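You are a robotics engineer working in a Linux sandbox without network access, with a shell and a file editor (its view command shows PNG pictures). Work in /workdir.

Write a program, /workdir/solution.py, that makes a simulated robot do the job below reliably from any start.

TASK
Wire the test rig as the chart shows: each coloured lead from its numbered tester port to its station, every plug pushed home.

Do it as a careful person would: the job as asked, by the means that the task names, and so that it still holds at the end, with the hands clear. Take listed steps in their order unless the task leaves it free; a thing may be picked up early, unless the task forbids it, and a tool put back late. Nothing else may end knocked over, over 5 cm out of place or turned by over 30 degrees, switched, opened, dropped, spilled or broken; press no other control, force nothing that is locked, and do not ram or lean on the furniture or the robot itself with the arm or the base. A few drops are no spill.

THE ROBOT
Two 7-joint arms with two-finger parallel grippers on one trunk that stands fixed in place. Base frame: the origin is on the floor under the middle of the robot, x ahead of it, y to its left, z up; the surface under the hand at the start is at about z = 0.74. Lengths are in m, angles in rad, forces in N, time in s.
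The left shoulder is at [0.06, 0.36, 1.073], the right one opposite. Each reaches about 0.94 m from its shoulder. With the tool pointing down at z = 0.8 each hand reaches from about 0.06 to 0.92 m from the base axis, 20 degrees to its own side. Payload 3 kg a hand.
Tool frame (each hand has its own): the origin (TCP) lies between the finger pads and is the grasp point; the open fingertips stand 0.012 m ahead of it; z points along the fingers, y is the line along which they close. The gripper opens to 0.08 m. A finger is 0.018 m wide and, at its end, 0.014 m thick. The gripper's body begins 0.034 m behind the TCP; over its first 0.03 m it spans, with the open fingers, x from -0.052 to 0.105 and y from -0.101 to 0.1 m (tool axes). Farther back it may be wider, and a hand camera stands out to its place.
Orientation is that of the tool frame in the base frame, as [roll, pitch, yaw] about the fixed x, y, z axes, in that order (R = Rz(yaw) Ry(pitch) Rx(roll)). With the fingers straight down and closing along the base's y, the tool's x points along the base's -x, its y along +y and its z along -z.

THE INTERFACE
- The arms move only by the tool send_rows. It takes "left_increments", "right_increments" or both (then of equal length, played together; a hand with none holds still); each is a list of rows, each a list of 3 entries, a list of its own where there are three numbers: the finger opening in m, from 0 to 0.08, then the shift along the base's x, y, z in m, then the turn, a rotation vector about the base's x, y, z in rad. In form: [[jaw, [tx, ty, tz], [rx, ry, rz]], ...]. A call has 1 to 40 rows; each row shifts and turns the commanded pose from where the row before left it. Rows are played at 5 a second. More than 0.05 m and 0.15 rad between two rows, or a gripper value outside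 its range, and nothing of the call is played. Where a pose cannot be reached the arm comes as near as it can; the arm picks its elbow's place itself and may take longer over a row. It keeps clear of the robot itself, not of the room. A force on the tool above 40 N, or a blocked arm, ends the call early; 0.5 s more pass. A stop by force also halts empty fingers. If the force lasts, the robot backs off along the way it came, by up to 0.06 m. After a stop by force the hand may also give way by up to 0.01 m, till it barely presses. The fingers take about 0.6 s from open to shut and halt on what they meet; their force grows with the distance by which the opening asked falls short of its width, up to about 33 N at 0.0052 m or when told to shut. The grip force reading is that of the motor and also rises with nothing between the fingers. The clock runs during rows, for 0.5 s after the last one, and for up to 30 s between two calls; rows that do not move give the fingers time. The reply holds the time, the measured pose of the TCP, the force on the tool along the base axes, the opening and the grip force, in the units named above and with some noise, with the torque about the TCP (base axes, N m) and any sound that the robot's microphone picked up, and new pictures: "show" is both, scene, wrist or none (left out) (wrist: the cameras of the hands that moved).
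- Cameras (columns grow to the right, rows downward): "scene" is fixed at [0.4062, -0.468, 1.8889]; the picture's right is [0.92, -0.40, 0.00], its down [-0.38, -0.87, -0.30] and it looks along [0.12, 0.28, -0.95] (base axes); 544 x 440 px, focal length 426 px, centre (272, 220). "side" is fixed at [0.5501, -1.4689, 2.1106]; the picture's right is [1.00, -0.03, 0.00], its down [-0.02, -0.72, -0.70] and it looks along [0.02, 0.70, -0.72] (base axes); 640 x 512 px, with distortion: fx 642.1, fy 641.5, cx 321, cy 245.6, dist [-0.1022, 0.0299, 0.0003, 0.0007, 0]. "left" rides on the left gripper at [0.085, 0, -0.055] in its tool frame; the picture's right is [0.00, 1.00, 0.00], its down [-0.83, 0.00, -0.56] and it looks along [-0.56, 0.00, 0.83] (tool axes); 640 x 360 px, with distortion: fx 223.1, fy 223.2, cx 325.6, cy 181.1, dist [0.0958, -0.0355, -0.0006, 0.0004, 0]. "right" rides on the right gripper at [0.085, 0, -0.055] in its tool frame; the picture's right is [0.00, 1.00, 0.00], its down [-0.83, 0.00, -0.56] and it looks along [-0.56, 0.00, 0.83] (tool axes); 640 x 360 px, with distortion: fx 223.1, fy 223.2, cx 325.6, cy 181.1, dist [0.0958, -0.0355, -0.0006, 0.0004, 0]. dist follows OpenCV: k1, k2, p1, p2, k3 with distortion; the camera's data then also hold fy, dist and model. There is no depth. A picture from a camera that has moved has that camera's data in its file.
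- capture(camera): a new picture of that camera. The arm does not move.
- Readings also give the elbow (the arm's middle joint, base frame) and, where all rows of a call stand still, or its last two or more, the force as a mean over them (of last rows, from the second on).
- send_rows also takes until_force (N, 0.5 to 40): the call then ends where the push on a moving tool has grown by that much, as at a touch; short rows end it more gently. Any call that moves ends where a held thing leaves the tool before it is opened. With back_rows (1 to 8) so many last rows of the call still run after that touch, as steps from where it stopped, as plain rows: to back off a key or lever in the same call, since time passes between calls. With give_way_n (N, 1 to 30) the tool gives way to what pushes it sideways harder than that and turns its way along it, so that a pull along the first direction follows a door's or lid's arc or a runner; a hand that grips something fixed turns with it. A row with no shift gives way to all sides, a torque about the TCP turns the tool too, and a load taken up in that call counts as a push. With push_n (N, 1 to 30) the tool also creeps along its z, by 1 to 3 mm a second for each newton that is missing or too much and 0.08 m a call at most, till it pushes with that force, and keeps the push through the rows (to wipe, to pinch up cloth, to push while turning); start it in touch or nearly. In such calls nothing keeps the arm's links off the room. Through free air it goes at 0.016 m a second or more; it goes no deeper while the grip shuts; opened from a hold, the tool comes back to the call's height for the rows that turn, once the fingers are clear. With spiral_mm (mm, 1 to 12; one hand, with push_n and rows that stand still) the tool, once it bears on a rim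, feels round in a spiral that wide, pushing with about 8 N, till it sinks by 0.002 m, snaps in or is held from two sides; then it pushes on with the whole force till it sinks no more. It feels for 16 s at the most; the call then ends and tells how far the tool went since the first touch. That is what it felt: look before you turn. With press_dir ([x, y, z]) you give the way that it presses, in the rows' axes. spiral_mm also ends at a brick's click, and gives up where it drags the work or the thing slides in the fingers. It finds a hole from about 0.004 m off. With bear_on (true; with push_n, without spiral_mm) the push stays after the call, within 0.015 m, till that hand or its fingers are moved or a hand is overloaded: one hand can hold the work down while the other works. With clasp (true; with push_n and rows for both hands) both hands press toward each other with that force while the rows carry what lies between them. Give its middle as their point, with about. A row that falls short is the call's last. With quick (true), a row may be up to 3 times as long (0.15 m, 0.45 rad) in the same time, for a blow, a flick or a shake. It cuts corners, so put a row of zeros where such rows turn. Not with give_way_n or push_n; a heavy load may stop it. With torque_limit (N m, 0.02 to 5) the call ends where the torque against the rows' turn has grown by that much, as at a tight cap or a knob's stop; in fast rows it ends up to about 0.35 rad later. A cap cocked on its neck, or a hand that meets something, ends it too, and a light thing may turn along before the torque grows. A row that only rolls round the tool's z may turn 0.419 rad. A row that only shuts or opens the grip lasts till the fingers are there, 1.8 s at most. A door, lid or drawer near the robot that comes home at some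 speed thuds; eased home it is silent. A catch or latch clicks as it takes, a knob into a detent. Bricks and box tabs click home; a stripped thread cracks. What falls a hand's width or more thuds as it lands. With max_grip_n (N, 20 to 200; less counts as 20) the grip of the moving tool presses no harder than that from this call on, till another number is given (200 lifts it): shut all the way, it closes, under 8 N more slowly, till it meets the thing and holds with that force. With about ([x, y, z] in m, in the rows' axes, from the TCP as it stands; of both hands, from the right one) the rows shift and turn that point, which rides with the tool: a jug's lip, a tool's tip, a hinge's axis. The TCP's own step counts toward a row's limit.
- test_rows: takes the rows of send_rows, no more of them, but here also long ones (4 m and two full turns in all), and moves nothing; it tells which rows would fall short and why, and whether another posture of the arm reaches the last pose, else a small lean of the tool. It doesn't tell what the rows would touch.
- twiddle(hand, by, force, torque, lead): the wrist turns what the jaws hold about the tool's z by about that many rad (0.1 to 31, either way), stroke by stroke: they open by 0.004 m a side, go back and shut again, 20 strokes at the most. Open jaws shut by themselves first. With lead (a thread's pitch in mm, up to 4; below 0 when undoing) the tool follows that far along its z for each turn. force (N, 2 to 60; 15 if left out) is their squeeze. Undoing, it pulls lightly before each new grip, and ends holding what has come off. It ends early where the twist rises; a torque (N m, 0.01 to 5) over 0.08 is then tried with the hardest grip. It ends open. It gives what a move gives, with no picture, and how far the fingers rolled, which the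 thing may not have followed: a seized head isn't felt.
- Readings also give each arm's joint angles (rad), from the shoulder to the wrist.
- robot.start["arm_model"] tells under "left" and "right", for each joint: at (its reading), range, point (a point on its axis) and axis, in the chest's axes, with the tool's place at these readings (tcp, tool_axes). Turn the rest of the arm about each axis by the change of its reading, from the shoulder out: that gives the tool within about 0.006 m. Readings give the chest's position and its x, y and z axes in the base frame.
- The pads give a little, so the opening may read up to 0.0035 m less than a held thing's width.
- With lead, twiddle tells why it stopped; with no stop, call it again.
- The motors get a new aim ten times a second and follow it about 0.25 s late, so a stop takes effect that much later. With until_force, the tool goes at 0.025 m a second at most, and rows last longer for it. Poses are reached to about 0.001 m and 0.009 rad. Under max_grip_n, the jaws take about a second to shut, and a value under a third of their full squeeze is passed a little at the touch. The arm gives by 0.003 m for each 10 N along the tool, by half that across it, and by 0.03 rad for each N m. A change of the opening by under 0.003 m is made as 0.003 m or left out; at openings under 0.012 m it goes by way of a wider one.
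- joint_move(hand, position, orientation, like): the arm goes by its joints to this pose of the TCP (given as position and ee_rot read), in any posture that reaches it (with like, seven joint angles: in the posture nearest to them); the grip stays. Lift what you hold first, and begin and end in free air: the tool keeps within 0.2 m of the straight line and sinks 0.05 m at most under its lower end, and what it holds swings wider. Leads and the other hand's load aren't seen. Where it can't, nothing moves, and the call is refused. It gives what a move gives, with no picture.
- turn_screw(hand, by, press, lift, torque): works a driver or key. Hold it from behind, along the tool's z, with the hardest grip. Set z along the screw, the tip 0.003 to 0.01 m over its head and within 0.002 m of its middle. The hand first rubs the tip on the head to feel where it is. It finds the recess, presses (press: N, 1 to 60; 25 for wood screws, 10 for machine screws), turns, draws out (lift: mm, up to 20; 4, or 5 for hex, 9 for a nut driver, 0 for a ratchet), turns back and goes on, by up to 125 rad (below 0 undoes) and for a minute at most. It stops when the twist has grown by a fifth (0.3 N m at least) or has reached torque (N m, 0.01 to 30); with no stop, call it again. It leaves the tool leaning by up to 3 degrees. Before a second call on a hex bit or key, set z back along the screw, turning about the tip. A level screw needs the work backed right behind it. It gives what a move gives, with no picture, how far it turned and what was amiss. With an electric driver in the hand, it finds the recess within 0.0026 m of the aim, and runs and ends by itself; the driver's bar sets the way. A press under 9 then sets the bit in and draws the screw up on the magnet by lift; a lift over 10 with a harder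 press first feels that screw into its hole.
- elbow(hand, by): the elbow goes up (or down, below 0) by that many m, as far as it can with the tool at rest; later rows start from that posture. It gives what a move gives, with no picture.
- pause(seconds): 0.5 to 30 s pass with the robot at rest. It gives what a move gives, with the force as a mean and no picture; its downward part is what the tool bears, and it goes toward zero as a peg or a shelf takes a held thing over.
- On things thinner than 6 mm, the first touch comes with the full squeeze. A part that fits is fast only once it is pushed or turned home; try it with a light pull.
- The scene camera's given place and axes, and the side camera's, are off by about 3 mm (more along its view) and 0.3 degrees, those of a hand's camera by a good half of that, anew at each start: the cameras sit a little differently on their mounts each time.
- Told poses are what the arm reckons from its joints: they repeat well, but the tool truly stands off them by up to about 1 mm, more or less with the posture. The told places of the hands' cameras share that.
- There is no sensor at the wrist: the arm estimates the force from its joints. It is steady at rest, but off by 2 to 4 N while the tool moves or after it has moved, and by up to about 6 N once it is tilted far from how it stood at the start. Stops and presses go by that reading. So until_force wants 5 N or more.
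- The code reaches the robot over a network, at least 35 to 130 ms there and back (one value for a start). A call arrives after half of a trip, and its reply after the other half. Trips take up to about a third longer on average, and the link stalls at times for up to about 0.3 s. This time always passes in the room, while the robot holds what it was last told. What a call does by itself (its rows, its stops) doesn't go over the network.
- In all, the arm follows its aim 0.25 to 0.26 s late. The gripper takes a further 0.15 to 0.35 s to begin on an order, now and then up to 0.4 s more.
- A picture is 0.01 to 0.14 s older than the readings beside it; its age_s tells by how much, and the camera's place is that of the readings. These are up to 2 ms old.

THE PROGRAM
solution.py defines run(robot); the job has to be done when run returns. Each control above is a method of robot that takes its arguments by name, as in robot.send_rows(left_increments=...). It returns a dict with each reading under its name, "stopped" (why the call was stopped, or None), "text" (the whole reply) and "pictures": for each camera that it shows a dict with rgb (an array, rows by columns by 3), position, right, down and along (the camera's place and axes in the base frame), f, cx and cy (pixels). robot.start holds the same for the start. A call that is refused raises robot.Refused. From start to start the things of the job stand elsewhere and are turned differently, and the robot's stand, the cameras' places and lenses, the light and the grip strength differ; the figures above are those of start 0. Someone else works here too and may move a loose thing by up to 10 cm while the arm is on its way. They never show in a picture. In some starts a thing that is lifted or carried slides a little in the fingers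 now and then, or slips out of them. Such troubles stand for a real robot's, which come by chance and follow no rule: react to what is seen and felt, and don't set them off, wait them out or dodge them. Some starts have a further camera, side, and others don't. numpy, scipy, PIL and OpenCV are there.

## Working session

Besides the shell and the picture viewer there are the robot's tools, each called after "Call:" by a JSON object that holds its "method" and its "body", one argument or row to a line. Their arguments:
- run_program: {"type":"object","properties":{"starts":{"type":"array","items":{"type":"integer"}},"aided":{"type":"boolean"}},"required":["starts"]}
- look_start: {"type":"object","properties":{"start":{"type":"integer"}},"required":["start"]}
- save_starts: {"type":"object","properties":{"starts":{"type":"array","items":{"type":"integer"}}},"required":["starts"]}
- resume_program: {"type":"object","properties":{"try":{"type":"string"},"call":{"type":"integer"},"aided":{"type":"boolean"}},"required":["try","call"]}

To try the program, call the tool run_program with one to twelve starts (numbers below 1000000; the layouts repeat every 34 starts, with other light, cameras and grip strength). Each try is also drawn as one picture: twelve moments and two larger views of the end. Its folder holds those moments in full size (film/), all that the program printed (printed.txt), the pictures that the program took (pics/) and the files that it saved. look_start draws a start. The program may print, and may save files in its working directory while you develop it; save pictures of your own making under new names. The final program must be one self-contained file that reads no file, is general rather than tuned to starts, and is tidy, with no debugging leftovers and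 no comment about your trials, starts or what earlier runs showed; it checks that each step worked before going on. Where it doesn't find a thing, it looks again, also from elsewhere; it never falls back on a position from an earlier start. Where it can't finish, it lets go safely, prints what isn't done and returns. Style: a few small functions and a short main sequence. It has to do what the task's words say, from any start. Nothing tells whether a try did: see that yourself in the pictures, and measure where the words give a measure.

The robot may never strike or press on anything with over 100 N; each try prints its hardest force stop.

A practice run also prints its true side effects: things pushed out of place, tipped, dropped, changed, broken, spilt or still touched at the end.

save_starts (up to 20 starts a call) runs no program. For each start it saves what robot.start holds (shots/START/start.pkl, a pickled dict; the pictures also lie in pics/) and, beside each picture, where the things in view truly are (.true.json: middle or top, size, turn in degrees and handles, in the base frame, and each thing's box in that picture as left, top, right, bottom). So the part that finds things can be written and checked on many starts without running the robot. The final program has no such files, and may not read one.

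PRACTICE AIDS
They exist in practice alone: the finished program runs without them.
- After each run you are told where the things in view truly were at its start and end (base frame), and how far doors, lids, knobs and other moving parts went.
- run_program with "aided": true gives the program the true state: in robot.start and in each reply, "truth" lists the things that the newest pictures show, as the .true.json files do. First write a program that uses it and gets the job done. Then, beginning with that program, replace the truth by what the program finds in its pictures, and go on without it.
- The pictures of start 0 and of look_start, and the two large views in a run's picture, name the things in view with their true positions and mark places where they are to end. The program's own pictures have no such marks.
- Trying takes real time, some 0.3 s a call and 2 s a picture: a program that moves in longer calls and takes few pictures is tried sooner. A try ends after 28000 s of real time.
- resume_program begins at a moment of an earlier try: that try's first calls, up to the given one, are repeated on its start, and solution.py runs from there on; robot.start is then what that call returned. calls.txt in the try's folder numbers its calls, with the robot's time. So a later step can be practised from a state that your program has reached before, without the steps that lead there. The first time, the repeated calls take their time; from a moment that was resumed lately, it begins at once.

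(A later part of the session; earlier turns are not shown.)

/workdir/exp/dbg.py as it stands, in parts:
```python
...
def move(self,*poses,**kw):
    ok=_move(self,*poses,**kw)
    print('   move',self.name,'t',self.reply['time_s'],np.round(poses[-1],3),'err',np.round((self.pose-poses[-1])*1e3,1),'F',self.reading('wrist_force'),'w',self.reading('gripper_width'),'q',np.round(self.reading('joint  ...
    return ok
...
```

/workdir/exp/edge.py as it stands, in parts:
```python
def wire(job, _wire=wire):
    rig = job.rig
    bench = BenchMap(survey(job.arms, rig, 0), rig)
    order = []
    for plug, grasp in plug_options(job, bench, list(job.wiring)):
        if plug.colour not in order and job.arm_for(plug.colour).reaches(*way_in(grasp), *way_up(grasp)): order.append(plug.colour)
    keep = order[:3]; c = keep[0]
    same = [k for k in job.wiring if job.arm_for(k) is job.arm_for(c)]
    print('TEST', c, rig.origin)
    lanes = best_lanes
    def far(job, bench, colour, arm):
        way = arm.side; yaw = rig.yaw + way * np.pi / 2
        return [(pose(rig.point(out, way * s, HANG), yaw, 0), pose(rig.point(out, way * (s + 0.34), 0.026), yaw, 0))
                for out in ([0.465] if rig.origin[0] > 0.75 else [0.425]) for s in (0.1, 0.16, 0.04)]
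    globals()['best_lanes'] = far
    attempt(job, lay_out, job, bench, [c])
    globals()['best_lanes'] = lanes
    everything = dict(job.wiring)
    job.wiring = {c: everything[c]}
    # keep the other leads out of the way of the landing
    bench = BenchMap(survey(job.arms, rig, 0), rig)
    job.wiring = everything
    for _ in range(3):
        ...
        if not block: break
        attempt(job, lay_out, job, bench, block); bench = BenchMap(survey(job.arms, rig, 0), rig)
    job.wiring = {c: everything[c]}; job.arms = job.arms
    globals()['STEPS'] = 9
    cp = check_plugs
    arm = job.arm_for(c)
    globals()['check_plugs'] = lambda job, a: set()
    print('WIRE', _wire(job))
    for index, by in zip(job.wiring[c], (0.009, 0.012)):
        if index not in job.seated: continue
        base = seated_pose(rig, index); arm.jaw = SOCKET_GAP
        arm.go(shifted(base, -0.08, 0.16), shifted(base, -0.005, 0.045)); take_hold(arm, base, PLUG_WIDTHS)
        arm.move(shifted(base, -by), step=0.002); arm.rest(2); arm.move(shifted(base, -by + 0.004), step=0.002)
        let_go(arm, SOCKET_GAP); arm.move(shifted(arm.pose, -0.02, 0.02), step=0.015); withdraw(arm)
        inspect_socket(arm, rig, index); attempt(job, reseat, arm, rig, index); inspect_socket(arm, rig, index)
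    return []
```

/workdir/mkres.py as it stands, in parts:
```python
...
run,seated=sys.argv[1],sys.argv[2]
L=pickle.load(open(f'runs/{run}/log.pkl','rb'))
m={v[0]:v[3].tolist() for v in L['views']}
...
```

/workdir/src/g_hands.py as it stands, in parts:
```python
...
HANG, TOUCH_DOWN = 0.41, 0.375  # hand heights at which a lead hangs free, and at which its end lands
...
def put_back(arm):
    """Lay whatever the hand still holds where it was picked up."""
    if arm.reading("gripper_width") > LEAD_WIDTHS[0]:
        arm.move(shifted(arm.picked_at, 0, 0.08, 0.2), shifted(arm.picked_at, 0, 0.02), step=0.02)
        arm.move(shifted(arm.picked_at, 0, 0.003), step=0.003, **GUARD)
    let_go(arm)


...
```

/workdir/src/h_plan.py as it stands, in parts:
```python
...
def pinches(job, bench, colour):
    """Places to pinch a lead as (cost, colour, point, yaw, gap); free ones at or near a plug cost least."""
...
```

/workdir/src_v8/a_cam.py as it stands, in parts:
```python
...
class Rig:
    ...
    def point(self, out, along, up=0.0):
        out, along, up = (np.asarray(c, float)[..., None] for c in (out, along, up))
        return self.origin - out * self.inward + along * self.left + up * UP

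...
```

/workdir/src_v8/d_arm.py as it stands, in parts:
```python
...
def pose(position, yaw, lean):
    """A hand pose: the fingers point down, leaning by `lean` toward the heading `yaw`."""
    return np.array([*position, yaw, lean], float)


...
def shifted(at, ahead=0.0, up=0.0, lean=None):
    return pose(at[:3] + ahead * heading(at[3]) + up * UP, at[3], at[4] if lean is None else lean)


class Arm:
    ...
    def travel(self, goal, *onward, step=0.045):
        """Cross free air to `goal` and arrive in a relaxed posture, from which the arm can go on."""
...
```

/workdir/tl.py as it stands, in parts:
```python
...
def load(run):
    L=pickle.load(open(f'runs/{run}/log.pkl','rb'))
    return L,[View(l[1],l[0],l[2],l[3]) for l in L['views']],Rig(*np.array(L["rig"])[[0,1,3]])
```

Call:
{"method": "run_program", "body": {
  "starts": [228,200,203,207]
}}

```text
start 228: the program ran to its end; ended at 82 s after 57 calls; force stops 0; side effects: none; picture: runs/046_start228/film.png
truly, at the start (base frame, m): red lead middle [0.496, -0.354, 0.743]; red plug middle [0.468, -0.164, 0.747], turned 14.0 degrees; red plug middle [0.523, -0.544, 0.747], turned -178.0 degrees; white lead middle [0.642, -0.5, 0.743]; white plug middle [0.636, -0.308, 0.747], turned 5.0 degrees; white plug middle [0.646, -0.692, 0.747], turned 173.0 degrees; blue lead middle [0.632, 0.068, 0.743]; blue plug middle [0.632, 0.26, 0.747], turned 7.0 degrees; blue plug middle [0.63, -0.124, 0.747], turned 168.0 degrees; green lead middle [0.749, -0.435, 0.749]; green plug middle [0.732, -0.25, 0.747], turned 177.0 degrees; green plug middle [0.736, -0.621, 0.747], turned -15.0 degrees; orange lead middle [0.755, -0.5, 0.748]; orange plug middle [0.76, -0.311, 0.747],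 turned -175.0 degrees; orange plug middle [0.735, -0.688, 0.747], turned -6.0 degrees; yellow lead middle [0.607, 0.141, 0.743]
truly, at the end (base frame, m): red lead middle [0.496, -0.354, 0.743]; red plug middle [0.468, -0.164, 0.747], turned 14.0 degrees; red plug middle [0.523, -0.544, 0.747], turned -178.0 degrees; white lead middle [0.642, -0.5, 0.743]; white plug middle [0.636, -0.308, 0.747], turned 5.0 degrees; white plug middle [0.646, -0.692, 0.747], turned 173.0 degrees; blue lead middle [0.632, 0.068, 0.743]; blue plug middle [0.632, 0.26, 0.747], turned 7.0 degrees; blue plug middle [0.63, -0.124, 0.747], turned 168.0 degrees; green lead middle [0.749, -0.435, 0.749]; green plug middle [0.732, -0.25, 0.747], turned 177.0 degrees; green plug middle [0.736, -0.621, 0.747], turned -15.0 degrees; orange lead middle [0.755, -0.5, 0.748]; orange plug middle [0.76, -0.311, 0.747], turned -175.0 degrees; orange plug middle [0.735, -0.688, 0.747], turned -6.0 degrees; yellow lead middle [0.607, 0.141, 0.743]
n
    try: _calls(robot); _run(robot)
                        ~~~~^^^^^^^
  File "solution.py", line 1194, in run
    amiss = wire(Job(arms, rig, wiring))
  File "solution.py", line 1204, in wire
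    keep = order[:3]; c = keep[0]
                          ~~~~^^^
IndexError: list index out of range

IndexError: list index out of range

start 200: the program ran to its end; ended at 1125 s after 653 calls; force stops 0; side effects: none; picture: runs/046_start200/film.png
truly, at the start (base frame, m): red lead middle [0.466, -0.237, 0.743]; red plug middle [0.421, -0.05, 0.747], turned 19.0 degrees; red plug middle [0.51, -0.423, 0.747], turned -173.0 degrees; white lead middle [0.537, -0.297, 0.743]; white plug middle [0.544, -0.105, 0.747], turned 2.0 degrees; white plug middle [0.529, -0.489, 0.747], turned 169.0 degrees; blue lead middle [0.48, 0.163, 0.743]; blue plug middle [0.467, 0.354, 0.747], turned 11.0 degrees; blue plug middle [0.492, -0.029, 0.747], turned 172.0 degrees; green lead middle [0.614, -0.325, 0.743]; green plug middle [0.612, -0.133, 0.747], turned 4.0 degrees; green plug middle [0.614, -0.516, 0.747], turned 172.0 degrees; orange lead middle [0.699, -0.32, 0.743]; orange plug middle [0.69, -0.128, 0.747], turned 6.0 degrees; orange plug middle [0.706, -0.511, 0.747], turned 175.0 degrees; yellow lead middle [0.556, 0.23, 0.743]
truly, at the end (base frame, m): red lead middle [0.358, -0.033, 0.743]; red plug middle [0.363, 0.158, 0.747], turned -88.0 degrees; red plug middle [0.365, -0.226, 0.747], turned 8.0 degrees; white lead middle [0.537, -0.297, 0.743]; white plug middle [0.543, -0.106, 0.747], turned 1.0 degrees; white plug middle [0.529, -0.489, 0.747], turned 177.0 degrees; blue lead middle [0.441, 0.286, 0.744]; blue plug middle [0.428, 0.095, 0.747], turned -6.0 degrees; blue plug middle [0.453, 0.477, 0.748], turned 87.0 degrees; green lead middle [0.632, -0.168, 0.745]; green plug middle [0.696, -0.026, 0.747],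 turned -91.0 degrees; green plug middle [0.698, -0.322, 0.75], turned -108.0 degrees; orange lead middle [0.699, -0.32, 0.743]; orange plug middle [0.69, -0.128, 0.747], turned 7.0 degrees; orange plug middle [0.706, -0.511, 0.747], turned 176.0 degrees; yellow lead middle [0.393, 0.073, 0.743]
All leads are wired as the chart shows.

start 203: the program ran to its end; ended at 684 s after 369 calls; force stops 0; side effects: none; picture: runs/046_start203/film.png
truly, at the start (base frame, m): red lead middle [0.46, -0.183, 0.743]; red plug middle [0.506, 0.003, 0.747], turned -8.0 degrees; red plug middle [0.413, -0.369, 0.747], turned 160.0 degrees; white lead middle [0.683, -0.357, 0.743]; white plug middle [0.73, -0.173, 0.747], turned 173.0 degrees; white plug middle [0.66, -0.544, 0.747], turned -175.0 degrees; blue lead middle [0.697, 0.291, 0.743]; blue plug middle [0.673, 0.481, 0.747], turned 12.0 degrees; blue plug middle [0.718, 0.1, 0.747], turned 13.0 degrees; green lead middle [0.61, -0.25, 0.743]; green plug middle [0.586, -0.06, 0.747], turned 11.0 degrees; green plug middle [0.632, -0.441, 0.747], turned -179.0 degrees; orange lead middle [0.687, -0.263, 0.744]; orange plug middle [0.69, -0.073, 0.747], turned -166.0 degrees; orange plug middle [0.696, -0.453, 0.747], turned -9.0 degrees; yellow lead middle [0.573, 0.21, 0.743]
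truly, at the end (base frame, m): red lead middle [0.438, 0.249, 0.743]; red plug middle [0.422, 0.439, 0.748], turned -63.0 degrees; red plug middle [0.43, 0.058, 0.747], turned -8.0 degrees; white lead middle [0.39, -0.037, 0.744]; white plug middle [0.393, -0.229, 0.747], turned 4.0 degrees; white plug middle [0.403, 0.153, 0.748], turned 69.0 degrees; blue lead middle [0.657, 0.082, 0.747]; blue plug middle [0.744, -0.034, 0.747], turned 86.0 degrees; blue plug middle [0.747, 0.17, 0.747], turned 64.0 degrees; green lead middle [0.433, -0.248, 0.743]; green plug middle [0.432, -0.056, 0.747], turned 179.0 degrees; green plug middle [0.431, -0.439, 0.748], turned -104.0 degrees; orange lead middle [0.697, -0.263, 0.743]; orange plug middle [0.69, -0.072, 0.747], turned 1.0 degrees; orange plug middle [0.697, -0.454, 0.747], turned 179.0 degrees; yellow lead middle [0.573, 0.21, 0.743]
All leads are wired as the chart shows.

start 207: the program ran to its end; ended at 667 s after 339 calls; force stops 0; side effects: none; picture: runs/046_start207/film.png
truly, at the start (base frame, m): red lead middle [0.438, -0.212, 0.743]; red plug middle [0.448, -0.02, 0.747], turned 2.0 degrees; red plug middle [0.426, -0.403, 0.747], turned 171.0 degrees; white lead middle [0.54, -0.259, 0.743]; white plug middle [0.564, -0.069, 0.747], turned -3.0 degrees; white plug middle [0.515, -0.45, 0.747], turned 164.0 degrees; blue lead middle [0.69, 0.215, 0.743]; blue plug middle [0.682, 0.406, 0.747], turned 8.0 degrees; blue plug middle [0.696, 0.023, 0.747], turned 175.0 degrees; green lead middle [0.706, -0.336, 0.743]; green plug middle [0.683, -0.146, 0.747], turned 11.0 degrees; green plug middle [0.728, -0.527, 0.747], turned 178.0 degrees; orange lead middle [0.6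, -0.153, 0.743]; orange plug middle [0.569, 0.036, 0.747], turned 13.0 degrees; orange plug middle [0.63, -0.343, 0.747], turned -178.0 degrees; yellow lead middle [0.477, 0.274, 0.743]
truly, at the end (base frame, m): red lead middle [0.606, 0.194, 0.75]; red plug middle [0.697, 0.285, 0.748], turned -109.0 degrees; red plug middle [0.701, 0.125, 0.75], turned -48.0 degrees; white lead middle [0.354, 0.014, 0.744]; white plug middle [0.355, -0.177, 0.747], turned -177.0 degrees; white plug middle [0.365, 0.205, 0.749], turned 21.0 degrees; blue lead middle [0.69, 0.215, 0.743]; blue plug middle [0.682, 0.406, 0.747], turned 27.0 degrees; blue plug middle [0.696, 0.023, 0.747], turned 11.0 degrees; green lead middle [0.706, -0.336, 0.743]; green plug middle [0.683, -0.146, 0.747], turned 11.0 degrees; green plug middle [0.728, -0.527, 0.747], turned 178.0 degrees; orange lead middle [0.406, -0.32, 0.744]; orange plug middle [0.401, -0.511, 0.749], turned 88.0 degrees; orange plug middle [0.399, -0.128, 0.747], turned -164.0 degrees; yellow lead middle [0.361, 0.12, 0.744]
All leads are wired as the chart shows.
```

```bash
cd /workdir; for s in 200 203 207; do echo == $s; grep -E '^(TEST|WIRE|MAP|PICK|PINCH|RAKE|PULL|LOWER|Trying|STATE| INSERT|   !!)' runs/046_start$s/out.txt | cut -c1-190 ; done; grep -E '^(MAP|   test)' runs/046_start228/out.txt | cut -c1-200
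```

```text
== 200
MAP 0 t79 c52 | r(0.21,-0.39) r(0.30,-0.01) o(0.03,-0.09) o(0.01,-0.47) y(0.20,0.08) y(0.14,0.46) g(0.11,-0.09) g(0.11,-0.48) b(0.23,0.01) b(0.26,0.39) p(0.16,0.04) p(0.10,0.41) w(0.19,-0.45
TEST green [ 0.72239401 -0.0412636   0.74      ]
PINCH right green [ 0.109 -0.095  0.013] 1.57 0.026
LOWER [ 0.425 -0.1  ] [ 0.425 -0.44 ]
Trying anew: the arm fell short
   !! 131.1  thud
MAP 1 t154 c95 | r(0.21,-0.39) r(0.30,-0.01) o(0.01,-0.47) o(0.03,-0.09) y(0.20,0.08) y(0.14,0.46) g(0.36,-0.41) g(0.42,-0.05) b(0.23,0.01) b(0.26,0.39) p(0.16,0.04) p(0.10,0.41) w(0.19,-0.4
PINCH right red [ 0.302 -0.011  0.013] 1.83 0.026
LOWER [ 0.36 -0.14] [0.36 0.2 ]
MAP 2 t220 c125 | r(0.36,-0.19) r(0.36,0.20) o(0.01,-0.47) o(0.03,-0.09) y(0.20,0.08) y(0.14,0.46) g(0.36,-0.41) g(0.42,-0.05) b(0.23,0.01) b(0.26,0.39) p(0.16,0.04) p(0.10,0.41) w(0.19,-0.4
PINCH left blue [0.231 0.01  0.013] -1.44 0.026
LOWER [0.27 0.18] [0.27 0.52]
MAP 3 t289 c154 | r(0.36,0.20) r(0.36,-0.19) o(0.03,-0.09) o(0.01,-0.47) y(0.20,0.08) y(0.14,0.46) g(0.36,-0.41) g(0.42,-0.05) b(0.27,0.52) b(0.29,0.14) p(0.10,0.41) p(0.16,0.04) w(0.19,-0.4
PINCH left yellow [0.199 0.081 0.013] -1.7 0.026
LOWER [0.34 0.26] [ 0.34 -0.08]
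MAP 4 t353 c184 | r(0.36,0.20) r(0.36,-0.19) o(0.01,-0.47) o(0.03,-0.09) y(0.33,0.30) y(0.34,-0.08) g(0.36,-0.41) g(0.42,-0.05) b(0.27,0.52) b(0.29,0.14) p(0.10,0.41) p(0.16,0.04) w(0.19,-0.
MAP 5 t372 c196 | r(0.36,0.20) r(0.36,-0.19) o(0.03,-0.09) o(0.01,-0.47) y(0.33,0.30) y(0.34,-0.08) g(0.36,-0.41) g(0.42,-0.05) b(0.27,0.52) b(0.29,0.14) p(0.16,0.04) p(0.10,0.41) w(0.19,-0.
PICK right green [ 0.356 -0.414  0.007] -0.92
Trying anew: the arm fell short
MAP 6 t406 c218 | r(0.36,-0.19) r(0.36,0.20) o(0.01,-0.47) o(0.03,-0.09) y(0.34,-0.08) y(0.33,0.30) g(0.36,-0.41) g(0.42,-0.05) b(0.27,0.52) b(0.29,0.14) p(0.10,0.41) p(0.16,0.04) w(0.19,-0.
PICK right green [ 0.356 -0.414  0.007] -0.92
Trying anew: the arm fell short
MAP 7 t439 c240 | r(0.36,-0.19) r(0.36,0.20) o(0.03,-0.09) o(0.01,-0.47) y(0.34,-0.08) y(0.33,0.30) g(0.36,-0.41) g(0.42,-0.05) b(0.27,0.52) b(0.29,0.14) p(0.10,0.41) p(0.16,0.03) w(0.19,-0.
PINCH right green [ 0.379 -0.386  0.013] -0.74 0.018
Trying anew: the arm fell short
MAP 8 t466 c259 | r(0.36,0.20) r(0.36,-0.19) o(0.03,-0.09) o(0.01,-0.47) y(0.33,0.31) y(0.34,-0.08) g(0.36,-0.41) g(0.42,-0.05) b(0.27,0.52) b(0.29,0.14) p(0.16,0.04) p(0.10,0.41) w(0.19,-0.
PICK right green [ 0.421 -0.052  0.007] 1.7
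LOWER [ 0.237 -0.031] [ 0.061 -0.26 ]
 INSERT False
LOWER [ 0.32 -0.18] [ 0.32 -0.52]
MAP 9 t693 c416 | r(0.36,0.20) r(0.36,-0.19) o(0.01,-0.47) o(0.03,-0.09) y(0.34,-0.08) y(0.33,0.30) g(0.30,-0.17) g(0.32,-0.53) b(0.27,0.52) b(0.29,0.14) p(0.10,0.41) p(0.16,0.04) w(0.19,-0.
PICK right green [ 0.296 -0.167  0.007] 2.09
LOWER [ 0.237 -0.031] [ 0.06 -0.26]
 INSERT True
MAP 10 t793 c472 | r(0.36,0.20) r(0.36,-0.19) o(0.01,-0.47) o(0.03,-0.09) y(0.34,-0.08) y(0.33,0.30) g(0.26,-0.01) b(0.27,0.52) b(0.29,0.14) p(0.10,0.41) p(0.16,0.04) w(0.19,-0.45) w(0.18,-0
STATE 11 home -0.2
PULL right 11
   !! 815.2  pop
LOWER [ 0.31 -0.18] [ 0.31 -0.52]
MAP 11 t864 c503 | r(0.36,0.20) r(0.36,-0.19) o(0.03,-0.09) o(0.01,-0.47) y(0.34,-0.08) y(0.33,0.30) g(0.31,-0.15) g(0.31,-0.53) b(0.27,0.52) b(0.29,0.14) p(0.10,0.41) p(0.16,0.04) w(0.19,-0
PICK right green [ 0.306 -0.153  0.007] 2.09
LOWER [ 0.237 -0.031] [ 0.059 -0.26 ]
 INSERT True
MAP 12 t962 c559 | r(0.36,0.20) r(0.36,-0.19) o(0.01,-0.47) o(0.03,-0.09) y(0.34,-0.08) y(0.33,0.30) g(0.24,0.00) b(0.27,0.52) b(0.29,0.14) p(0.10,0.41) p(0.16,0.03) w(0.19,-0.45) w(0.18,-0.
PICK right green [0.242 0.003 0.007] 2.75
 INSERT True
WIRE []
   !! 1032.6  pop
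STATE 11 proud 9.0
PULL right 11
Trying anew: the fingers did not close on the lead alone
STATE 11 proud 9.0
   !! 1081.0  pop
STATE 3 proud inf
PULL right 3
Trying anew: the fingers did not close on the lead alone
STATE 3 proud inf
== 203
MAP 0 t75 c52 | r(0.27,0.04) r(0.36,-0.33) o(0.08,-0.03) o(0.08,-0.41) y(0.18,0.06) y(0.22,0.44) g(0.14,-0.40) g(0.19,-0.02) b(0.10,0.52) b(0.05,0.14) p(0.07,0.04) p(0.01,0.35) w(0.11,-0.51)
TEST blue [ 0.77150677 -0.04022132  0.74      ]
PINCH left blue [0.097 0.521 0.013] 1.57 0.026
LOWER [0.465 0.04 ] [0.465 0.38 ]
Trying anew: the arm fell short
MAP 1 t149 c89 | r(0.27,0.04) r(0.36,-0.33) o(0.08,-0.03) o(0.08,-0.41) y(0.22,0.44) y(0.18,0.06) g(0.14,-0.40) g(0.19,-0.02) b(0.31,0.23) b(0.09,0.52) p(0.07,0.06) p(0.01,0.36) w(0.11,-0.51
PINCH left red [0.266 0.043 0.013] 1.31 0.026
LOWER [0.35 0.14] [0.35 0.48]
MAP 2 t212 c118 | r(0.34,0.10) r(0.35,0.48) o(0.08,-0.41) o(0.08,-0.03) y(0.18,0.06) y(0.22,0.44) g(0.14,-0.40) g(0.19,-0.02) b(0.31,0.23) b(0.09,0.52) p(0.07,0.06) p(0.01,0.36) w(0.11,-0.51
PINCH right white [ 0.112 -0.507  0.013] -1.44 0.026
LOWER [ 0.37 -0.14] [0.37 0.2 ]
MAP 3 t279 c147 | r(0.34,0.10) r(0.35,0.48) o(0.08,-0.03) o(0.07,-0.41) y(0.18,0.06) y(0.22,0.44) g(0.14,-0.40) g(0.19,-0.02) b(0.31,0.24) b(0.09,0.52) p(0.07,0.06) p(0.01,0.36) w(0.37,0.19)
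PINCH right green [ 0.141 -0.4    0.013] -1.44 0.026
LOWER [ 0.34 -0.06] [ 0.34 -0.4 ]
MAP 4 t344 c176 | r(0.34,0.10) r(0.35,0.48) o(0.08,-0.03) o(0.08,-0.42) y(0.18,0.06) y(0.22,0.44) g(0.34,-0.02) g(0.34,-0.40) b(0.31,0.23) b(0.09,0.52) p(0.07,0.06) p(0.01,0.36) w(0.37,0.19)
MAP 5 t363 c188 | r(0.35,0.48) r(0.34,0.10) o(0.08,-0.03) o(0.08,-0.42) y(0.18,0.06) y(0.22,0.44) g(0.34,-0.02) g(0.34,-0.40) b(0.31,0.23) b(0.09,0.52) p(0.07,0.06) p(0.01,0.36) w(0.37,0.19)
PINCH left blue [0.094 0.522 0.013] 1.7 0.026
LOWER [0.27 0.18] [0.27 0.52]
MAP 6 t428 c217 | r(0.34,0.10) r(0.35,0.48) o(0.08,-0.03) o(0.07,-0.41) y(0.18,0.06) y(0.22,0.44) g(0.34,-0.02) g(0.34,-0.40) b(0.27,0.52) b(0.28,0.14) p(0.07,0.06) w(0.37,0.19) w(0.38,-0.19
PICK left blue [0.283 0.139 0.007] -1.31
LOWER [ 0.237 -0.039] [0.059 0.19 ]
 INSERT True
MAP 7 t520 c273 | r(0.34,0.10) r(0.35,0.48) o(0.08,-0.03) o(0.08,-0.41) y(0.18,0.06) y(0.22,0.44) g(0.34,-0.02) g(0.34,-0.40) b(0.28,-0.05) p(0.07,0.06) w(0.37,0.19) w(0.38,-0.19)
PICK left blue [ 0.275 -0.049  0.007] -1.96
 INSERT True
WIRE []
   !! 589.0  pop
STATE 9 proud inf
PULL left 9
Trying anew: the fingers did not close on the lead alone
STATE 9 proud inf
   !! 641.9  pop
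STATE 2 proud inf
PULL left 2
Trying anew: the fingers did not close on the lead alone
STATE 2 proud inf
== 207
MAP 0 t81 c52 | r(0.30,-0.41) r(0.27,-0.03) o(0.15,0.02) o(0.09,-0.35) y(0.31,0.08) y(0.19,0.45) g(0.04,-0.16) b(0.04,0.40) b(0.02,0.01) p(0.05,0.48) p(0.04,0.10) w(0.16,-0.08) w(0.21,-0.46)
TEST red [0.72101285 0.00989814 0.74      ]
PINCH right red [ 0.296 -0.414  0.013] -1.57 0.026
LOWER [ 0.425 -0.1  ] [ 0.425 -0.44 ]
Trying anew: the arm fell short
   !! 150.4  thud
MAP 1 t172 c91 | r(0.43,-0.44) r(0.40,-0.05) o(0.15,0.03) o(0.09,-0.35) y(0.19,0.45) y(0.31,0.08) g(0.04,-0.16) b(0.04,0.39) b(0.02,0.01) p(0.05,0.48) p(0.04,0.10) w(0.21,-0.46) w(0.16,-0.08
PINCH right white [ 0.207 -0.462  0.013] -1.57 0.026
LOWER [ 0.36 -0.14] [0.36 0.2 ]
MAP 2 t244 c120 | r(0.40,-0.05) r(0.43,-0.44) o(0.15,0.02) o(0.09,-0.35) y(0.31,0.08) y(0.19,0.45) g(0.04,-0.16) b(0.04,0.39) b(0.02,0.01) p(0.05,0.48) p(0.04,0.10) w(0.36,0.20) w(0.37,-0.19
PINCH right orange [0.154 0.024 0.013] 1.7 0.026
LOWER [ 0.32 -0.18] [ 0.32 -0.52]
MAP 3 t312 c149 | r(0.43,-0.44) r(0.40,-0.05) o(0.32,-0.52) o(0.32,-0.14) y(0.31,0.08) y(0.19,0.45) g(0.04,-0.16) b(0.04,0.40) b(0.02,0.01) p(0.05,0.48) p(0.04,0.10) w(0.36,0.20) w(0.37,-0.1
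PINCH left yellow [0.187 0.445 0.013] 1.18 0.026
LOWER [0.34 0.26] [ 0.34 -0.08]
MAP 4 t385 c178 | r(0.43,-0.44) r(0.40,-0.05) o(0.32,-0.53) o(0.32,-0.14) y(0.34,-0.08) y(0.35,0.30) g(0.04,-0.16) b(0.04,0.40) b(0.02,0.01) p(0.05,0.48) p(0.04,0.10) w(0.37,-0.19) w(0.36,0.
MAP 5 t404 c190 | r(0.43,-0.44) r(0.40,-0.05) o(0.32,-0.52) o(0.32,-0.14) y(0.35,0.30) y(0.34,-0.08) g(0.04,-0.16) b(0.04,0.40) b(0.02,0.01) p(0.05,0.48) p(0.04,0.10) w(0.37,-0.19) w(0.36,0.
PICK left red [ 0.404 -0.054  0.007] 1.44
LOWER [0.253 0.048] [0.061 0.26 ]
 INSERT True
MAP 6 t503 c245 | r(0.29,0.03) o(0.32,-0.52) o(0.32,-0.14) y(0.34,-0.08) y(0.35,0.30) g(0.04,-0.16) b(0.04,0.40) b(0.02,0.01) p(0.05,0.48) p(0.04,0.10) w(0.36,0.20) w(0.37,-0.19)
PICK left red [0.289 0.031 0.007] -1.83
 INSERT True
WIRE []
   !! 570.1  pop
STATE 8 proud inf
PULL left 8
Trying anew: the fingers did not close on the lead alone
STATE 8 proud inf
   !! 619.4  pop
STATE 0 proud inf
PULL left 0
Trying anew: the fingers did not close on the lead alone
STATE 0 proud inf
MAP 0 t77 c52 | r(0.25,-0.36) r(0.31,0.03) o(0.04,-0.50) o(0.01,-0.12) y(0.17,0.52) y(0.17,0.14) g(0.04,-0.06) g(0.04,-0.43) b(0.14,0.45) b(0.14,0.07) p(0.14,-0.03) p(0.08,0.34) w(0.14,-0.12) w(0.13,-
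   test left_ left hand would fall short: row 4, 5, 6, 7, 8, 9, 10, 11, 12 (row 4: the arm is stretched; short by 0.16 m and
   test right right hand would fall short: row 3, 4, 5, 6, 7, 8, 9, 10 (row 3: the arm is stretched; short by 0.064 m and 0.
   test left_ left hand would fall short: row 4, 5, 6, 7, 8, 9, 10, 11 (row 4: joint 7 at its end (1 is at the shoulder); sh
   test left_ left hand would fall short: row 4, 5, 6, 7, 8, 9, 10, 11 (row 4: the arm is stretched; short by 0.205 m and 0.
   test left_ left hand would fall short: row 5, 6, 7, 8, 9, 10 (row 5: joint 2, 7 at its end (1 is at the shoulder); short 
```

```bash
cd /workdir; for s in 200 207; do grep -n -A14 -m1 '^LOWER' runs/046_start$s/out.txt | cut -c1-210; done; grep -A8 '^PICK right green \[ 0.356' runs/046_start200/out.txt | cut -c1-210 | head -24;  grep -A6 '^PINCH right green \[ 0.379' runs/046_start200/out.txt | cut -c1-210;  grep -A7 '^PICK left white \[ 0.352' runs/044_start228/out.txt | cut -c1-210; grep -c thud runs/0[34]*/out.txt | grep -v ':0'
```

```text
45:LOWER [ 0.425 -0.1  ] [ 0.425 -0.44 ]
46-   test right right hand would fall short: row 6 (row 6: the arm would meet the robot's body; short by 0.246 m and 0.0 rad; 
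47-   JOINT right 116.5 [ 0.297 -0.14   1.15 ] [ 1.3 -0.8 -0.4  2.5 -0.3  1.4 -3.6] 
48-   move right t 121.5 [ 0.296 -0.48   0.766 -1.573  0.   ] err [  0.9 154.9 228.6   4.3   7. ] F [-0.5 -0.2  3.9] w 0.0131 q [ 1.2 -1.7 -1.   3.  -1.   1.8 -3.6] SHORT
49-Trying anew: the arm fell short
50-   move right t 122.4 [ 0.612 -0.136  0.773  1.569  0.   ] err [ -311.7  -187.3   219.3 -3124.4    16. ] F [-1.8  0.1  2.4] w 0.0131 q [ 1.3 -1.7 -1.   3.  -1.1  1.8 -3.6] SHORT
51-   move right t 129.7 [ 0.612 -0.136  0.756  1.569  0.   ] err [ -285.9  -148.3   221.5 -2935.6    65. ] F [-2.3 -1.7  2. ] w 0.0131 q [ 1.5 -1.7 -1.1  2.9 -1.2  1.9 -3.6] SHORT
52-   !! 131.1  thud
53-   test right right hand would fall short: row 1, 2 (row 1: joint 2, 7 at its end (1 is at the shoulder); short by 0.132 m a
54-   JOINT right 136.8 [ 0.34  -0.53   1.073] [ 0.2 -0.9 -0.6  2.7 -0.5  1.3 -0.1] 
55-   move left t 140.3 [ 0.433  0.079  1.13  -0.002 -0.1  ] err [ 0.2  0.1  1.2 -2.1  1. ] F [-1.   0.5  0.2] w 0.08 q [ 0.4 -0.2  0.2  2.2  0.1  1.3  0.6] 
56-   move left t 144.5 [ 0.433  0.339  1.13  -0.002 -0.1  ] err [ 0.  -1.4 -0.2  2.5 -1. ] F [-0.5 -1.2  0.2] w 0.08 q [ 0.2 -0.5 -0.1  2.4 -0.1  1.3  0.1] 
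57-   move left t 147.8 [0.34  0.53  1.073 0.    0.   ] err [ 0.3 -0.8 -0.2 -3.6 -4. ] F [ 0.5 -1.1  0.5] w 0.08 q [-0.  -0.8 -0.5  2.7 -0.3  1.2 -0.2] 
58-   move right t 150.3 [ 0.432 -0.161  1.13  -0.002 -0.1  ] err [ 0.4 -0.1  0.  -6.2  6. ] F [-2.7  0.3  3. ] w 0.0798 q [ 0.6 -0.4 -0.1  2.3  0.   1.3  0.5] 
59-   move right t 152.9 [ 0.432 -0.421  1.13  -0.002 -0.1  ] err [-0.3 -0.6  0.5  0.1  0. ] F [-1.6  0.7  2.7] w 0.0798 q [ 0.4 -0.6 -0.4  2.4 -0.2  1.4  0.1] 
44:LOWER [ 0.425 -0.1  ] [ 0.425 -0.44 ]
45-   test right right hand would fall short: row 3 (row 3: joint 2, 4 at its end (1 is at the shoulder); short by 0.214 m and 
46-   JOINT right 123.2 [ 0.296 -0.09   1.15 ] [ 1.3 -0.7 -0.4  2.5 -0.2  1.3 -3.6] 
47-   move right t 128.5 [ 0.296 -0.43   0.766 -1.571  0.   ] err [ -0.7 126.6 196.4  -3.7   2. ] F [0.6 0.3 0.5] w 0.0132 q [ 1.2 -1.6 -1.1  3.  -1.1  1.6 -3.6] SHORT
48-Trying anew: the arm fell short
49-   move right t 129.4 [ 0.425 -0.404  0.773 -1.571  0.   ] err [-127.6   99.1  187.3   -1.7   -0. ] F [0.9 0.5 1.4] w 0.0132 q [ 1.2 -1.6 -1.1  3.  -1.1  1.6 -3.6] SHORT
50-   move right t 148.8 [ 0.425 -0.404  0.756 -1.571  0.   ] err [-127.6   99.1  204.4   -3.7   -0. ] F [0.8 0.5 1.3] w 0.0132 q [ 1.2 -1.6 -1.1  3.  -1.1  1.6 -3.6] SHORT
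51-   !! 150.4  thud
52-   test right right hand would fall short: row 1, 2 (row 1: joint 4, 7 at its end (1 is at the shoulder); short by 0.128 m a
53-   JOINT right 156.2 [ 0.34  -0.53   1.073] [ 0.1 -0.9 -0.6  2.7 -0.5  1.3 -0.1] 
54-   move left t 158.8 [ 0.431  0.13   1.13  -0.    -0.1  ] err [ 1.3 -0.1  1.1 -5.6  2. ] F [ 0.   2.2 -2.6] w 0.0801 q [ 0.4 -0.3  0.1  2.2  0.1  1.3  0.5] 
55-   move left t 161.5 [ 0.431  0.39   1.13  -0.    -0.1  ] err [-0.9  0.4 -0.6  1.5  2. ] F [-1.3  1.5  0. ] w 0.0801 q [ 0.2 -0.5 -0.3  2.4 -0.1  1.4  0. ] 
56-   move left t 164.0 [0.34  0.53  1.073 0.    0.   ] err [ 0.2  0.  -0.7 -1.6  3. ] F [ 0.4 -1.3  1.1] w 0.0801 q [ 0.  -0.8 -0.5  2.7 -0.4  1.2 -0.2] 
57-   move right t 166.6 [ 0.431 -0.11   1.13  -0.    -0.1  ] err [-0.5  0.6 -0.2 -1.5 -0. ] F [ 1.4 -0.5  2.1] w 0.0801 q [ 0.6 -0.3 -0.   2.2  0.1  1.3  0.6] 
58-   move right t 170.1 [ 0.431 -0.37   1.13  -0.    -0.1  ] err [ 0.5  0.2  0.3 -0.9  2. ] F [-0.2  0.4  1.9] w 0.0801 q [ 0.4 -0.6 -0.3  2.4 -0.2  1.4  0.1] 
PICK right green [ 0.356 -0.414  0.007] -0.92
   move right t 377.5 [ 0.358 -0.445  0.977 -0.918  0.1  ] err [ 0.2  0.2  0.7 -5.6  1. ] F [-1.5 -0.8  5. ] w 0.0258 q [-0.  -0.7 -0.2  3.  -0.3  0.8  0.9] 
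   move right t 378.9 [ 0.441 -0.406  0.847 -0.918  0.1  ] err [ 1.3 -0.1  0.5  3.6 -1. ] F [-0.1  0.7  3.9] w 0.0258 q [ 0.1  0.  -0.2  2.8 -0.3  0.3  1. ] 
   move right t 381.0 [ 0.37  -0.461  0.847 -0.918  0.1  ] err [-0.4  1.2  0.2  6.1 -1. ] F [-2.3  1.   2. ] w 0.0258 q [-0.1 -0.1 -0.3  3.  -0.4  0.2  0.9] 
 fit 0.96 [-0.2  1.1  0.7] 0.08 pitch -3.5
 fit 0.96 [-0.2  1.1  0.7] 0.08 pitch -3.4
 SIGHT score 0.96 pitch -3.4 z 0.7 truth None
   move right t 384.0 [ 0.357 -0.445  0.803 -0.838  0.464] err [   6.8   -8.4   21.6  -37.3 -177.8] F [-0.5 -3.   4.9] w 0.0258 q [-0.4  0.  -0.2  2.9 -1.7  0.1  2.1] SHORT
Trying anew: the arm fell short
--
PICK right green [ 0.356 -0.414  0.007] -0.92
   move right t 411.9 [ 0.358 -0.445  0.977 -0.918  0.1  ] err [-0.9  0.1  0.3 -7.8  3. ] F [-1.1 -2.   2.9] w 0.0262 q [-0.  -0.7 -0.3  3.  -0.3  0.8  0.9] 
   move right t 413.3 [ 0.441 -0.406  0.847 -0.918  0.1  ] err [ 0.8 -0.1  0.2  5.8 -7. ] F [-1.  -1.1  5.2] w 0.0262 q [ 0.1  0.  -0.3  2.8 -0.2  0.3  1. ] 
   move right t 415.4 [ 0.37  -0.461  0.847 -0.918  0.1  ] err [ 0.3  1.  -0.7  2.2  5. ] F [-3.3 -0.1  2.6] w 0.0262 q [-0.1 -0.1 -0.3  3.  -0.5  0.2  1. ] 
 fit 0.96 [-0.2  1.   0.8] 0.08 pitch -3.7
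 fit 0.96 [-0.2  1.   0.8] 0.08 pitch -3.9
 SIGHT score 0.96 pitch -3.7 z 0.8 truth None
   move right t 418.4 [ 0.357 -0.445  0.804 -0.838  0.46 ] err [   7.2   -8.    21.2  -39.7 -176.7] F [-1.3  1.   3.3] w 0.0262 q [-0.3  0.  -0.2  2.9 -1.7  0.1  2. ] SHORT
Trying anew: the arm fell short
PINCH right green [ 0.379 -0.386  0.013] -0.74 0.018
   move right t 445.1 [ 0.357 -0.439  0.843 -0.738  0.1  ] err [-0.6 -0.9 -0.1 -3.4 -7. ] F [-1.3 -1.1  2.7] w 0.0184 q [ 0.4 -0.2 -0.9  3.  -0.8  0.2  1.1] 
   move right t 447.1 [ 0.343 -0.426  0.798 -0.738  0.   ] err [ 5.  -4.5 15.2 -0.3 35. ] F [-0.8  0.8  5. ] w 0.0184 q [ 0.7 -0.  -1.   3.  -0.4  0.1  0.8] SHORT
Trying anew: the arm fell short
   move right t 448.4 [ 0.311 -0.397  0.98  -0.739  0.1  ] err [  26.9  -26.  -106.5   -0.1  -55. ] F [-4.1 -1.6  2.2] w 0.0184 q [ 0.6 -0.6 -1.1  3.  -1.   0.6  1.2] SHORT
   move right t 450.6 [ 0.34  -0.53   1.073  0.     0.   ] err [ 0.   0.7 -0.6  5.6  5. ] F [-1.3 -1.1  3.1] w 0.0796 q [ 0.5 -1.1 -0.8  2.7 -0.7  1.5  0.1] 
   move left t 454.1 [ 0.433  0.079  1.13  -0.002 -0.1  ] err [ 0.6  0.8  0.2  0.  -1. ] F [-0.7 -1.1 -0.2] w 0.0798 q [ 0.4 -0.2  0.2  2.2  0.1  1.3  0.6] 
PICK left white [ 0.352 -0.186  0.007] -1.57
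   move left t 467.1 [ 0.42  -0.364  0.977 -1.572  0.1  ] err [-0.   1.2  0.2  4.9 -4. ] F [-1.3 -0.6  0.3] w 0.0264 q [-1.7 -1.1  2.4  0.8  0.7  1.4 -0.7] 
   move left t 469.1 [ 0.51  -0.384  0.847 -1.572  0.1  ] err [-69.3  17.4  96.8  -1.    0. ] F [0.3 0.1 0.5] w 0.0264 q [-1.9 -1.3  2.6  0.4  0.6  1.4 -0.6] SHORT
   move left t 471.2 [ 0.42  -0.384  0.847 -1.572  0.1  ] err [-1.   2.7  0.1  1.5 -6. ] F [-1.2  0.5  0.1] w 0.0264 q [-1.9 -1.4  2.6  0.4  0.6  1.3 -0.6] 
 fit 0.93 [-0.2  3.8  1.7] -0.0 pitch -8.5
 fit 0.93 [-0.2  3.8  1.8] -0.0 pitch -8.8
 SIGHT score 0.93 pitch -8.8 z 1.8 truth None
   move left t 473.7 [ 0.42  -0.362  0.806 -1.576  0.37 ] err [   0.6  -17.3   31.8    7.7 -216. ] F [-0.9 -0.4 -0.2] w 0.0264 q [-2.  -1.6  2.3  0.1  0.9  1.3 -0.5] SHORT
runs/032_start58/out.txt:1
runs/046_start200/out.txt:1
runs/046_start207/out.txt:1
```

```bash
cd /workdir; python - <<'E'
import glob,re,collections
C=collections.Counter(); n=0
for f in sorted(glob.glob('runs/0[2-4]*/out.txt')):
    r=f.split('/')[1]
    if r[:3] in('045','046') or int(r[:3])<21: continue
    L=open(f).read().split('\n'); last=''; n+=1; tests=0
    for i,l in enumerate(L):
        if re.match(r'(PICK|PINCH|RAKE|PULL|LOWER|MAP| socket)',l): last=l.split()[0]
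        if l.startswith('Trying'): C[(last,l[:60])]+=1; 
        if l.startswith('Trying') and last=='LOWER': print(r,l)
        if l.startswith('LOWER'):
            k=0
            while L[i-1-k].startswith('   test'): k+=1
            C['lane tests failed before',k]+=1
print(n); [print(v,k) for k,v in sorted(C.items(),key=str)]
E
grep -h "Trying" runs/03[45]*/printed.txt | sort | uniq -c; grep -B12 -A3 thud runs/032_start58/out.txt | cut -c1-170
```

```text
54
6 ('PICK', 'Trying anew: the arm fell short')
2 ('PICK', 'Trying anew: the plug is not where it was seen')
666 ('lane tests failed before', 0)
1 ('socket', 'Trying anew: the plug has slipped at the socket')
      4 Trying anew: the arm fell short
      1 Trying anew: the fingers did not close on the lead alone
      3 Trying anew: the lead is not where it was seen
     11 Trying anew: the plug is not where it was seen
STATE 10 home
PULL right 10
   move right t 1482.2 [ 0.741 -0.38   0.836  0.001  0.524] err [-0.   0.   0.9  4.1 -6.6] F [ 1.3 -2.4 -1.1] w 0.0223 q [-2.  -1.4  1.8  1.9  2.   0.9 -1. ] 
   move right t 1483.3 [ 0.746 -0.38   0.809  0.001  0.524] err [-0.  -0.2 -0.7 -5.5  1.4] F [ 0.2 -0.5 -2.8] w 0.0223 q [-2.1 -1.5  1.9  1.9  2.   0.9 -1. ] 
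   move right t 1485.7 [ 0.746 -0.38   0.791  0.001  0.524] err [-0.  -0.4  0.4  4.7  1.4] F [ 1.6 -0.5 -2. ] w 0.0223 q [-2.1 -1.5  1.9  1.8  2.   0.9 -1. ] 
   !! 1490.8  pop
   move right t 1490.8 [ 0.717 -0.38   0.791  0.001  0.524] err [0.4 0.3 0.3 4.7 1.4] F [ 1.8 -1.6 -2.1] w 0.0124 q [-2.  -1.4  1.9  1.9  2.1  0.9 -1.1] 
   move right t 1506.6 [ 0.598 -0.38   1.15   0.005  0.1  ] err [-0.1 -0.8  0.6 -3.9 -6. ] F [ 0.4 -0.2 -1.9] w 0.0124 q [-1.8 -1.1  1.2  1.9  1.   1.7 -0.7] 
LOWER [ 0.36 -0.18] [ 0.36 -0.52]
   move right t 1510.2 [ 0.412 -0.37   1.15  -1.57   0.   ] err [ 0.2 -0.2  0.5  1.5  2. ] F [-0.2 -0.4 -1.4] w 0.0124 q [-1.6 -1.5  0.8  2.4  0.9  2.   0.6] 
   move right t 1517.4 [ 0.413 -0.71   0.766 -1.57   0.   ] err [-0.3  0.3  0.9  2.5 -0. ] F [0.5 1.1 0.9] w 0.0124 q [-2.6 -1.3  1.9  2.2  1.6  1.2 -0.1] 
   move right t 1520.5 [ 0.413 -0.66   0.98  -1.576  0.1  ] err [ 0.2 -0.9 -0.3 -0.4 -1. ] F [ 0.4  0.1 -1.8] w 0.0265 q [-2.2 -1.3  1.4  2.4  1.2  1.4  0.1] 
   !! 1524.1  thud
   move right t 1524.1 [ 0.34  -0.53   1.073  0.     0.   ] err [ 0.3  0.2  1.   5.6 -0. ] F [ 0.2 -0.6 -2.3] w 0.08 q [-1.7 -1.2  0.9  2.6  0.8  1.5 -1.3] 
   move left t 1528.3 [ 0.482 -0.07   1.13   0.001 -0.1  ] err [ 1.3 -0.2  2.4  0.   3. ] F [-1.2 -1.4 -2. ] w 0.0798 q [-1.2 -0.7  1.6  1.6  0.7  1.6  0.3] 
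   move left t 1531.6 [ 0.482  0.19   1.13   0.001 -0.1  ] err [-0.3  0.8  0.6 -1.7  2. ] F [-1.4 -0.8 -1.7] w 0.0798 q [-0.9 -0.7  1.1  2.2  0.6  1.5 -0.1] 
```

```bash
cd /workdir; python - <<'E'
def sub(f,a,b):
    s=open(f).read(); assert s.count(a)==1,(f,a,s.count(a)); open(f,'w').write(s.replace(a,b))
sub('src/g_hands.py','''        arm.move(shifted(arm.picked_at, 0, 0.08, 0.2), shifted(arm.picked_at, 0, 0.02), step=0.02)
''','''        above = shifted(arm.picked_at, 0, 0.08, 0.2)
        if not arm.move(above, step=0.02):
            arm.travel(above)
        arm.move(shifted(arm.picked_at, 0, 0.02), step=0.02)
''')
s=open('exp/edge.py').read()
a=s.index('    order = []'); b=s.index("    print('TEST'")
s=s[:a]+"    c = min((p for k in job.wiring for p in pinches(job, bench, k)), key=lambda p: p[0])[1]\n"+s[b:]
a=s.index('        way = arm.side;'); b=s.index("    globals()['best_lanes'] = far")
s=s[:a]+'''        return [(pose(rig.point(out, way * s, HANG), rig.yaw + way * np.pi / 2, 0), pose(rig.point(out, way * (s + 0.34), 0.026), rig.yaw + way * np.pi / 2, 0))
                for out in (0.465, 0.455, 0.445) for way, s in ((-arm.side, -0.14), (-arm.side, -0.2), (arm.side, -0.14))] + lanes(job, bench, colour, arm)
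'''+s[b:]
s=s.replace('(0.009, 0.012)','(0.0065, 0.008)').replace('; arm.move(shifted(base, -by + 0.004), step=0.002)','')
open('exp/edge.py','w').write(s)
import pickle,glob
for r in sorted(glob.glob('runs/033_*')+glob.glob('runs/044_*')):
    print(r[-3:],[round(float(x),2) for x in pickle.load(open(r+'/log.pkl','rb'))['rig'][:2]],end='; ')
E
./build.sh exp/edge.py exp/dbg.py
```

```text
1337 solution.pyTraceback (most recent call last):
  File "<stdin>", line 20, in <module>
FileNotFoundError: [Errno 2] No such file or directory: 'runs/033_start200/log.pkl'
```

```bash
cd /workdir; python - <<'E'
import pickle,glob
for r in sorted(glob.glob('runs/044_*')):
    print(r[-3:],[round(float(x),2) for x in pickle.load(open(r+'/log.pkl','rb'))['rig'][:2]],end='; ')
E
```

```text
228 [0.77, -0.19]; 311 [0.72, -0.09]; 332 [0.72, -0.04]; 356 [0.77, -0.09]; 380 [0.72, -0.09]; 418 [0.72, -0.04]; 426 [0.72, -0.14]; 435 [0.72, 0.01]; 436 [0.72, -0.14]; 443 [0.77, -0.09]; 450 [0.72, -0.09]; 458 [0.77, -0.09]; 
```

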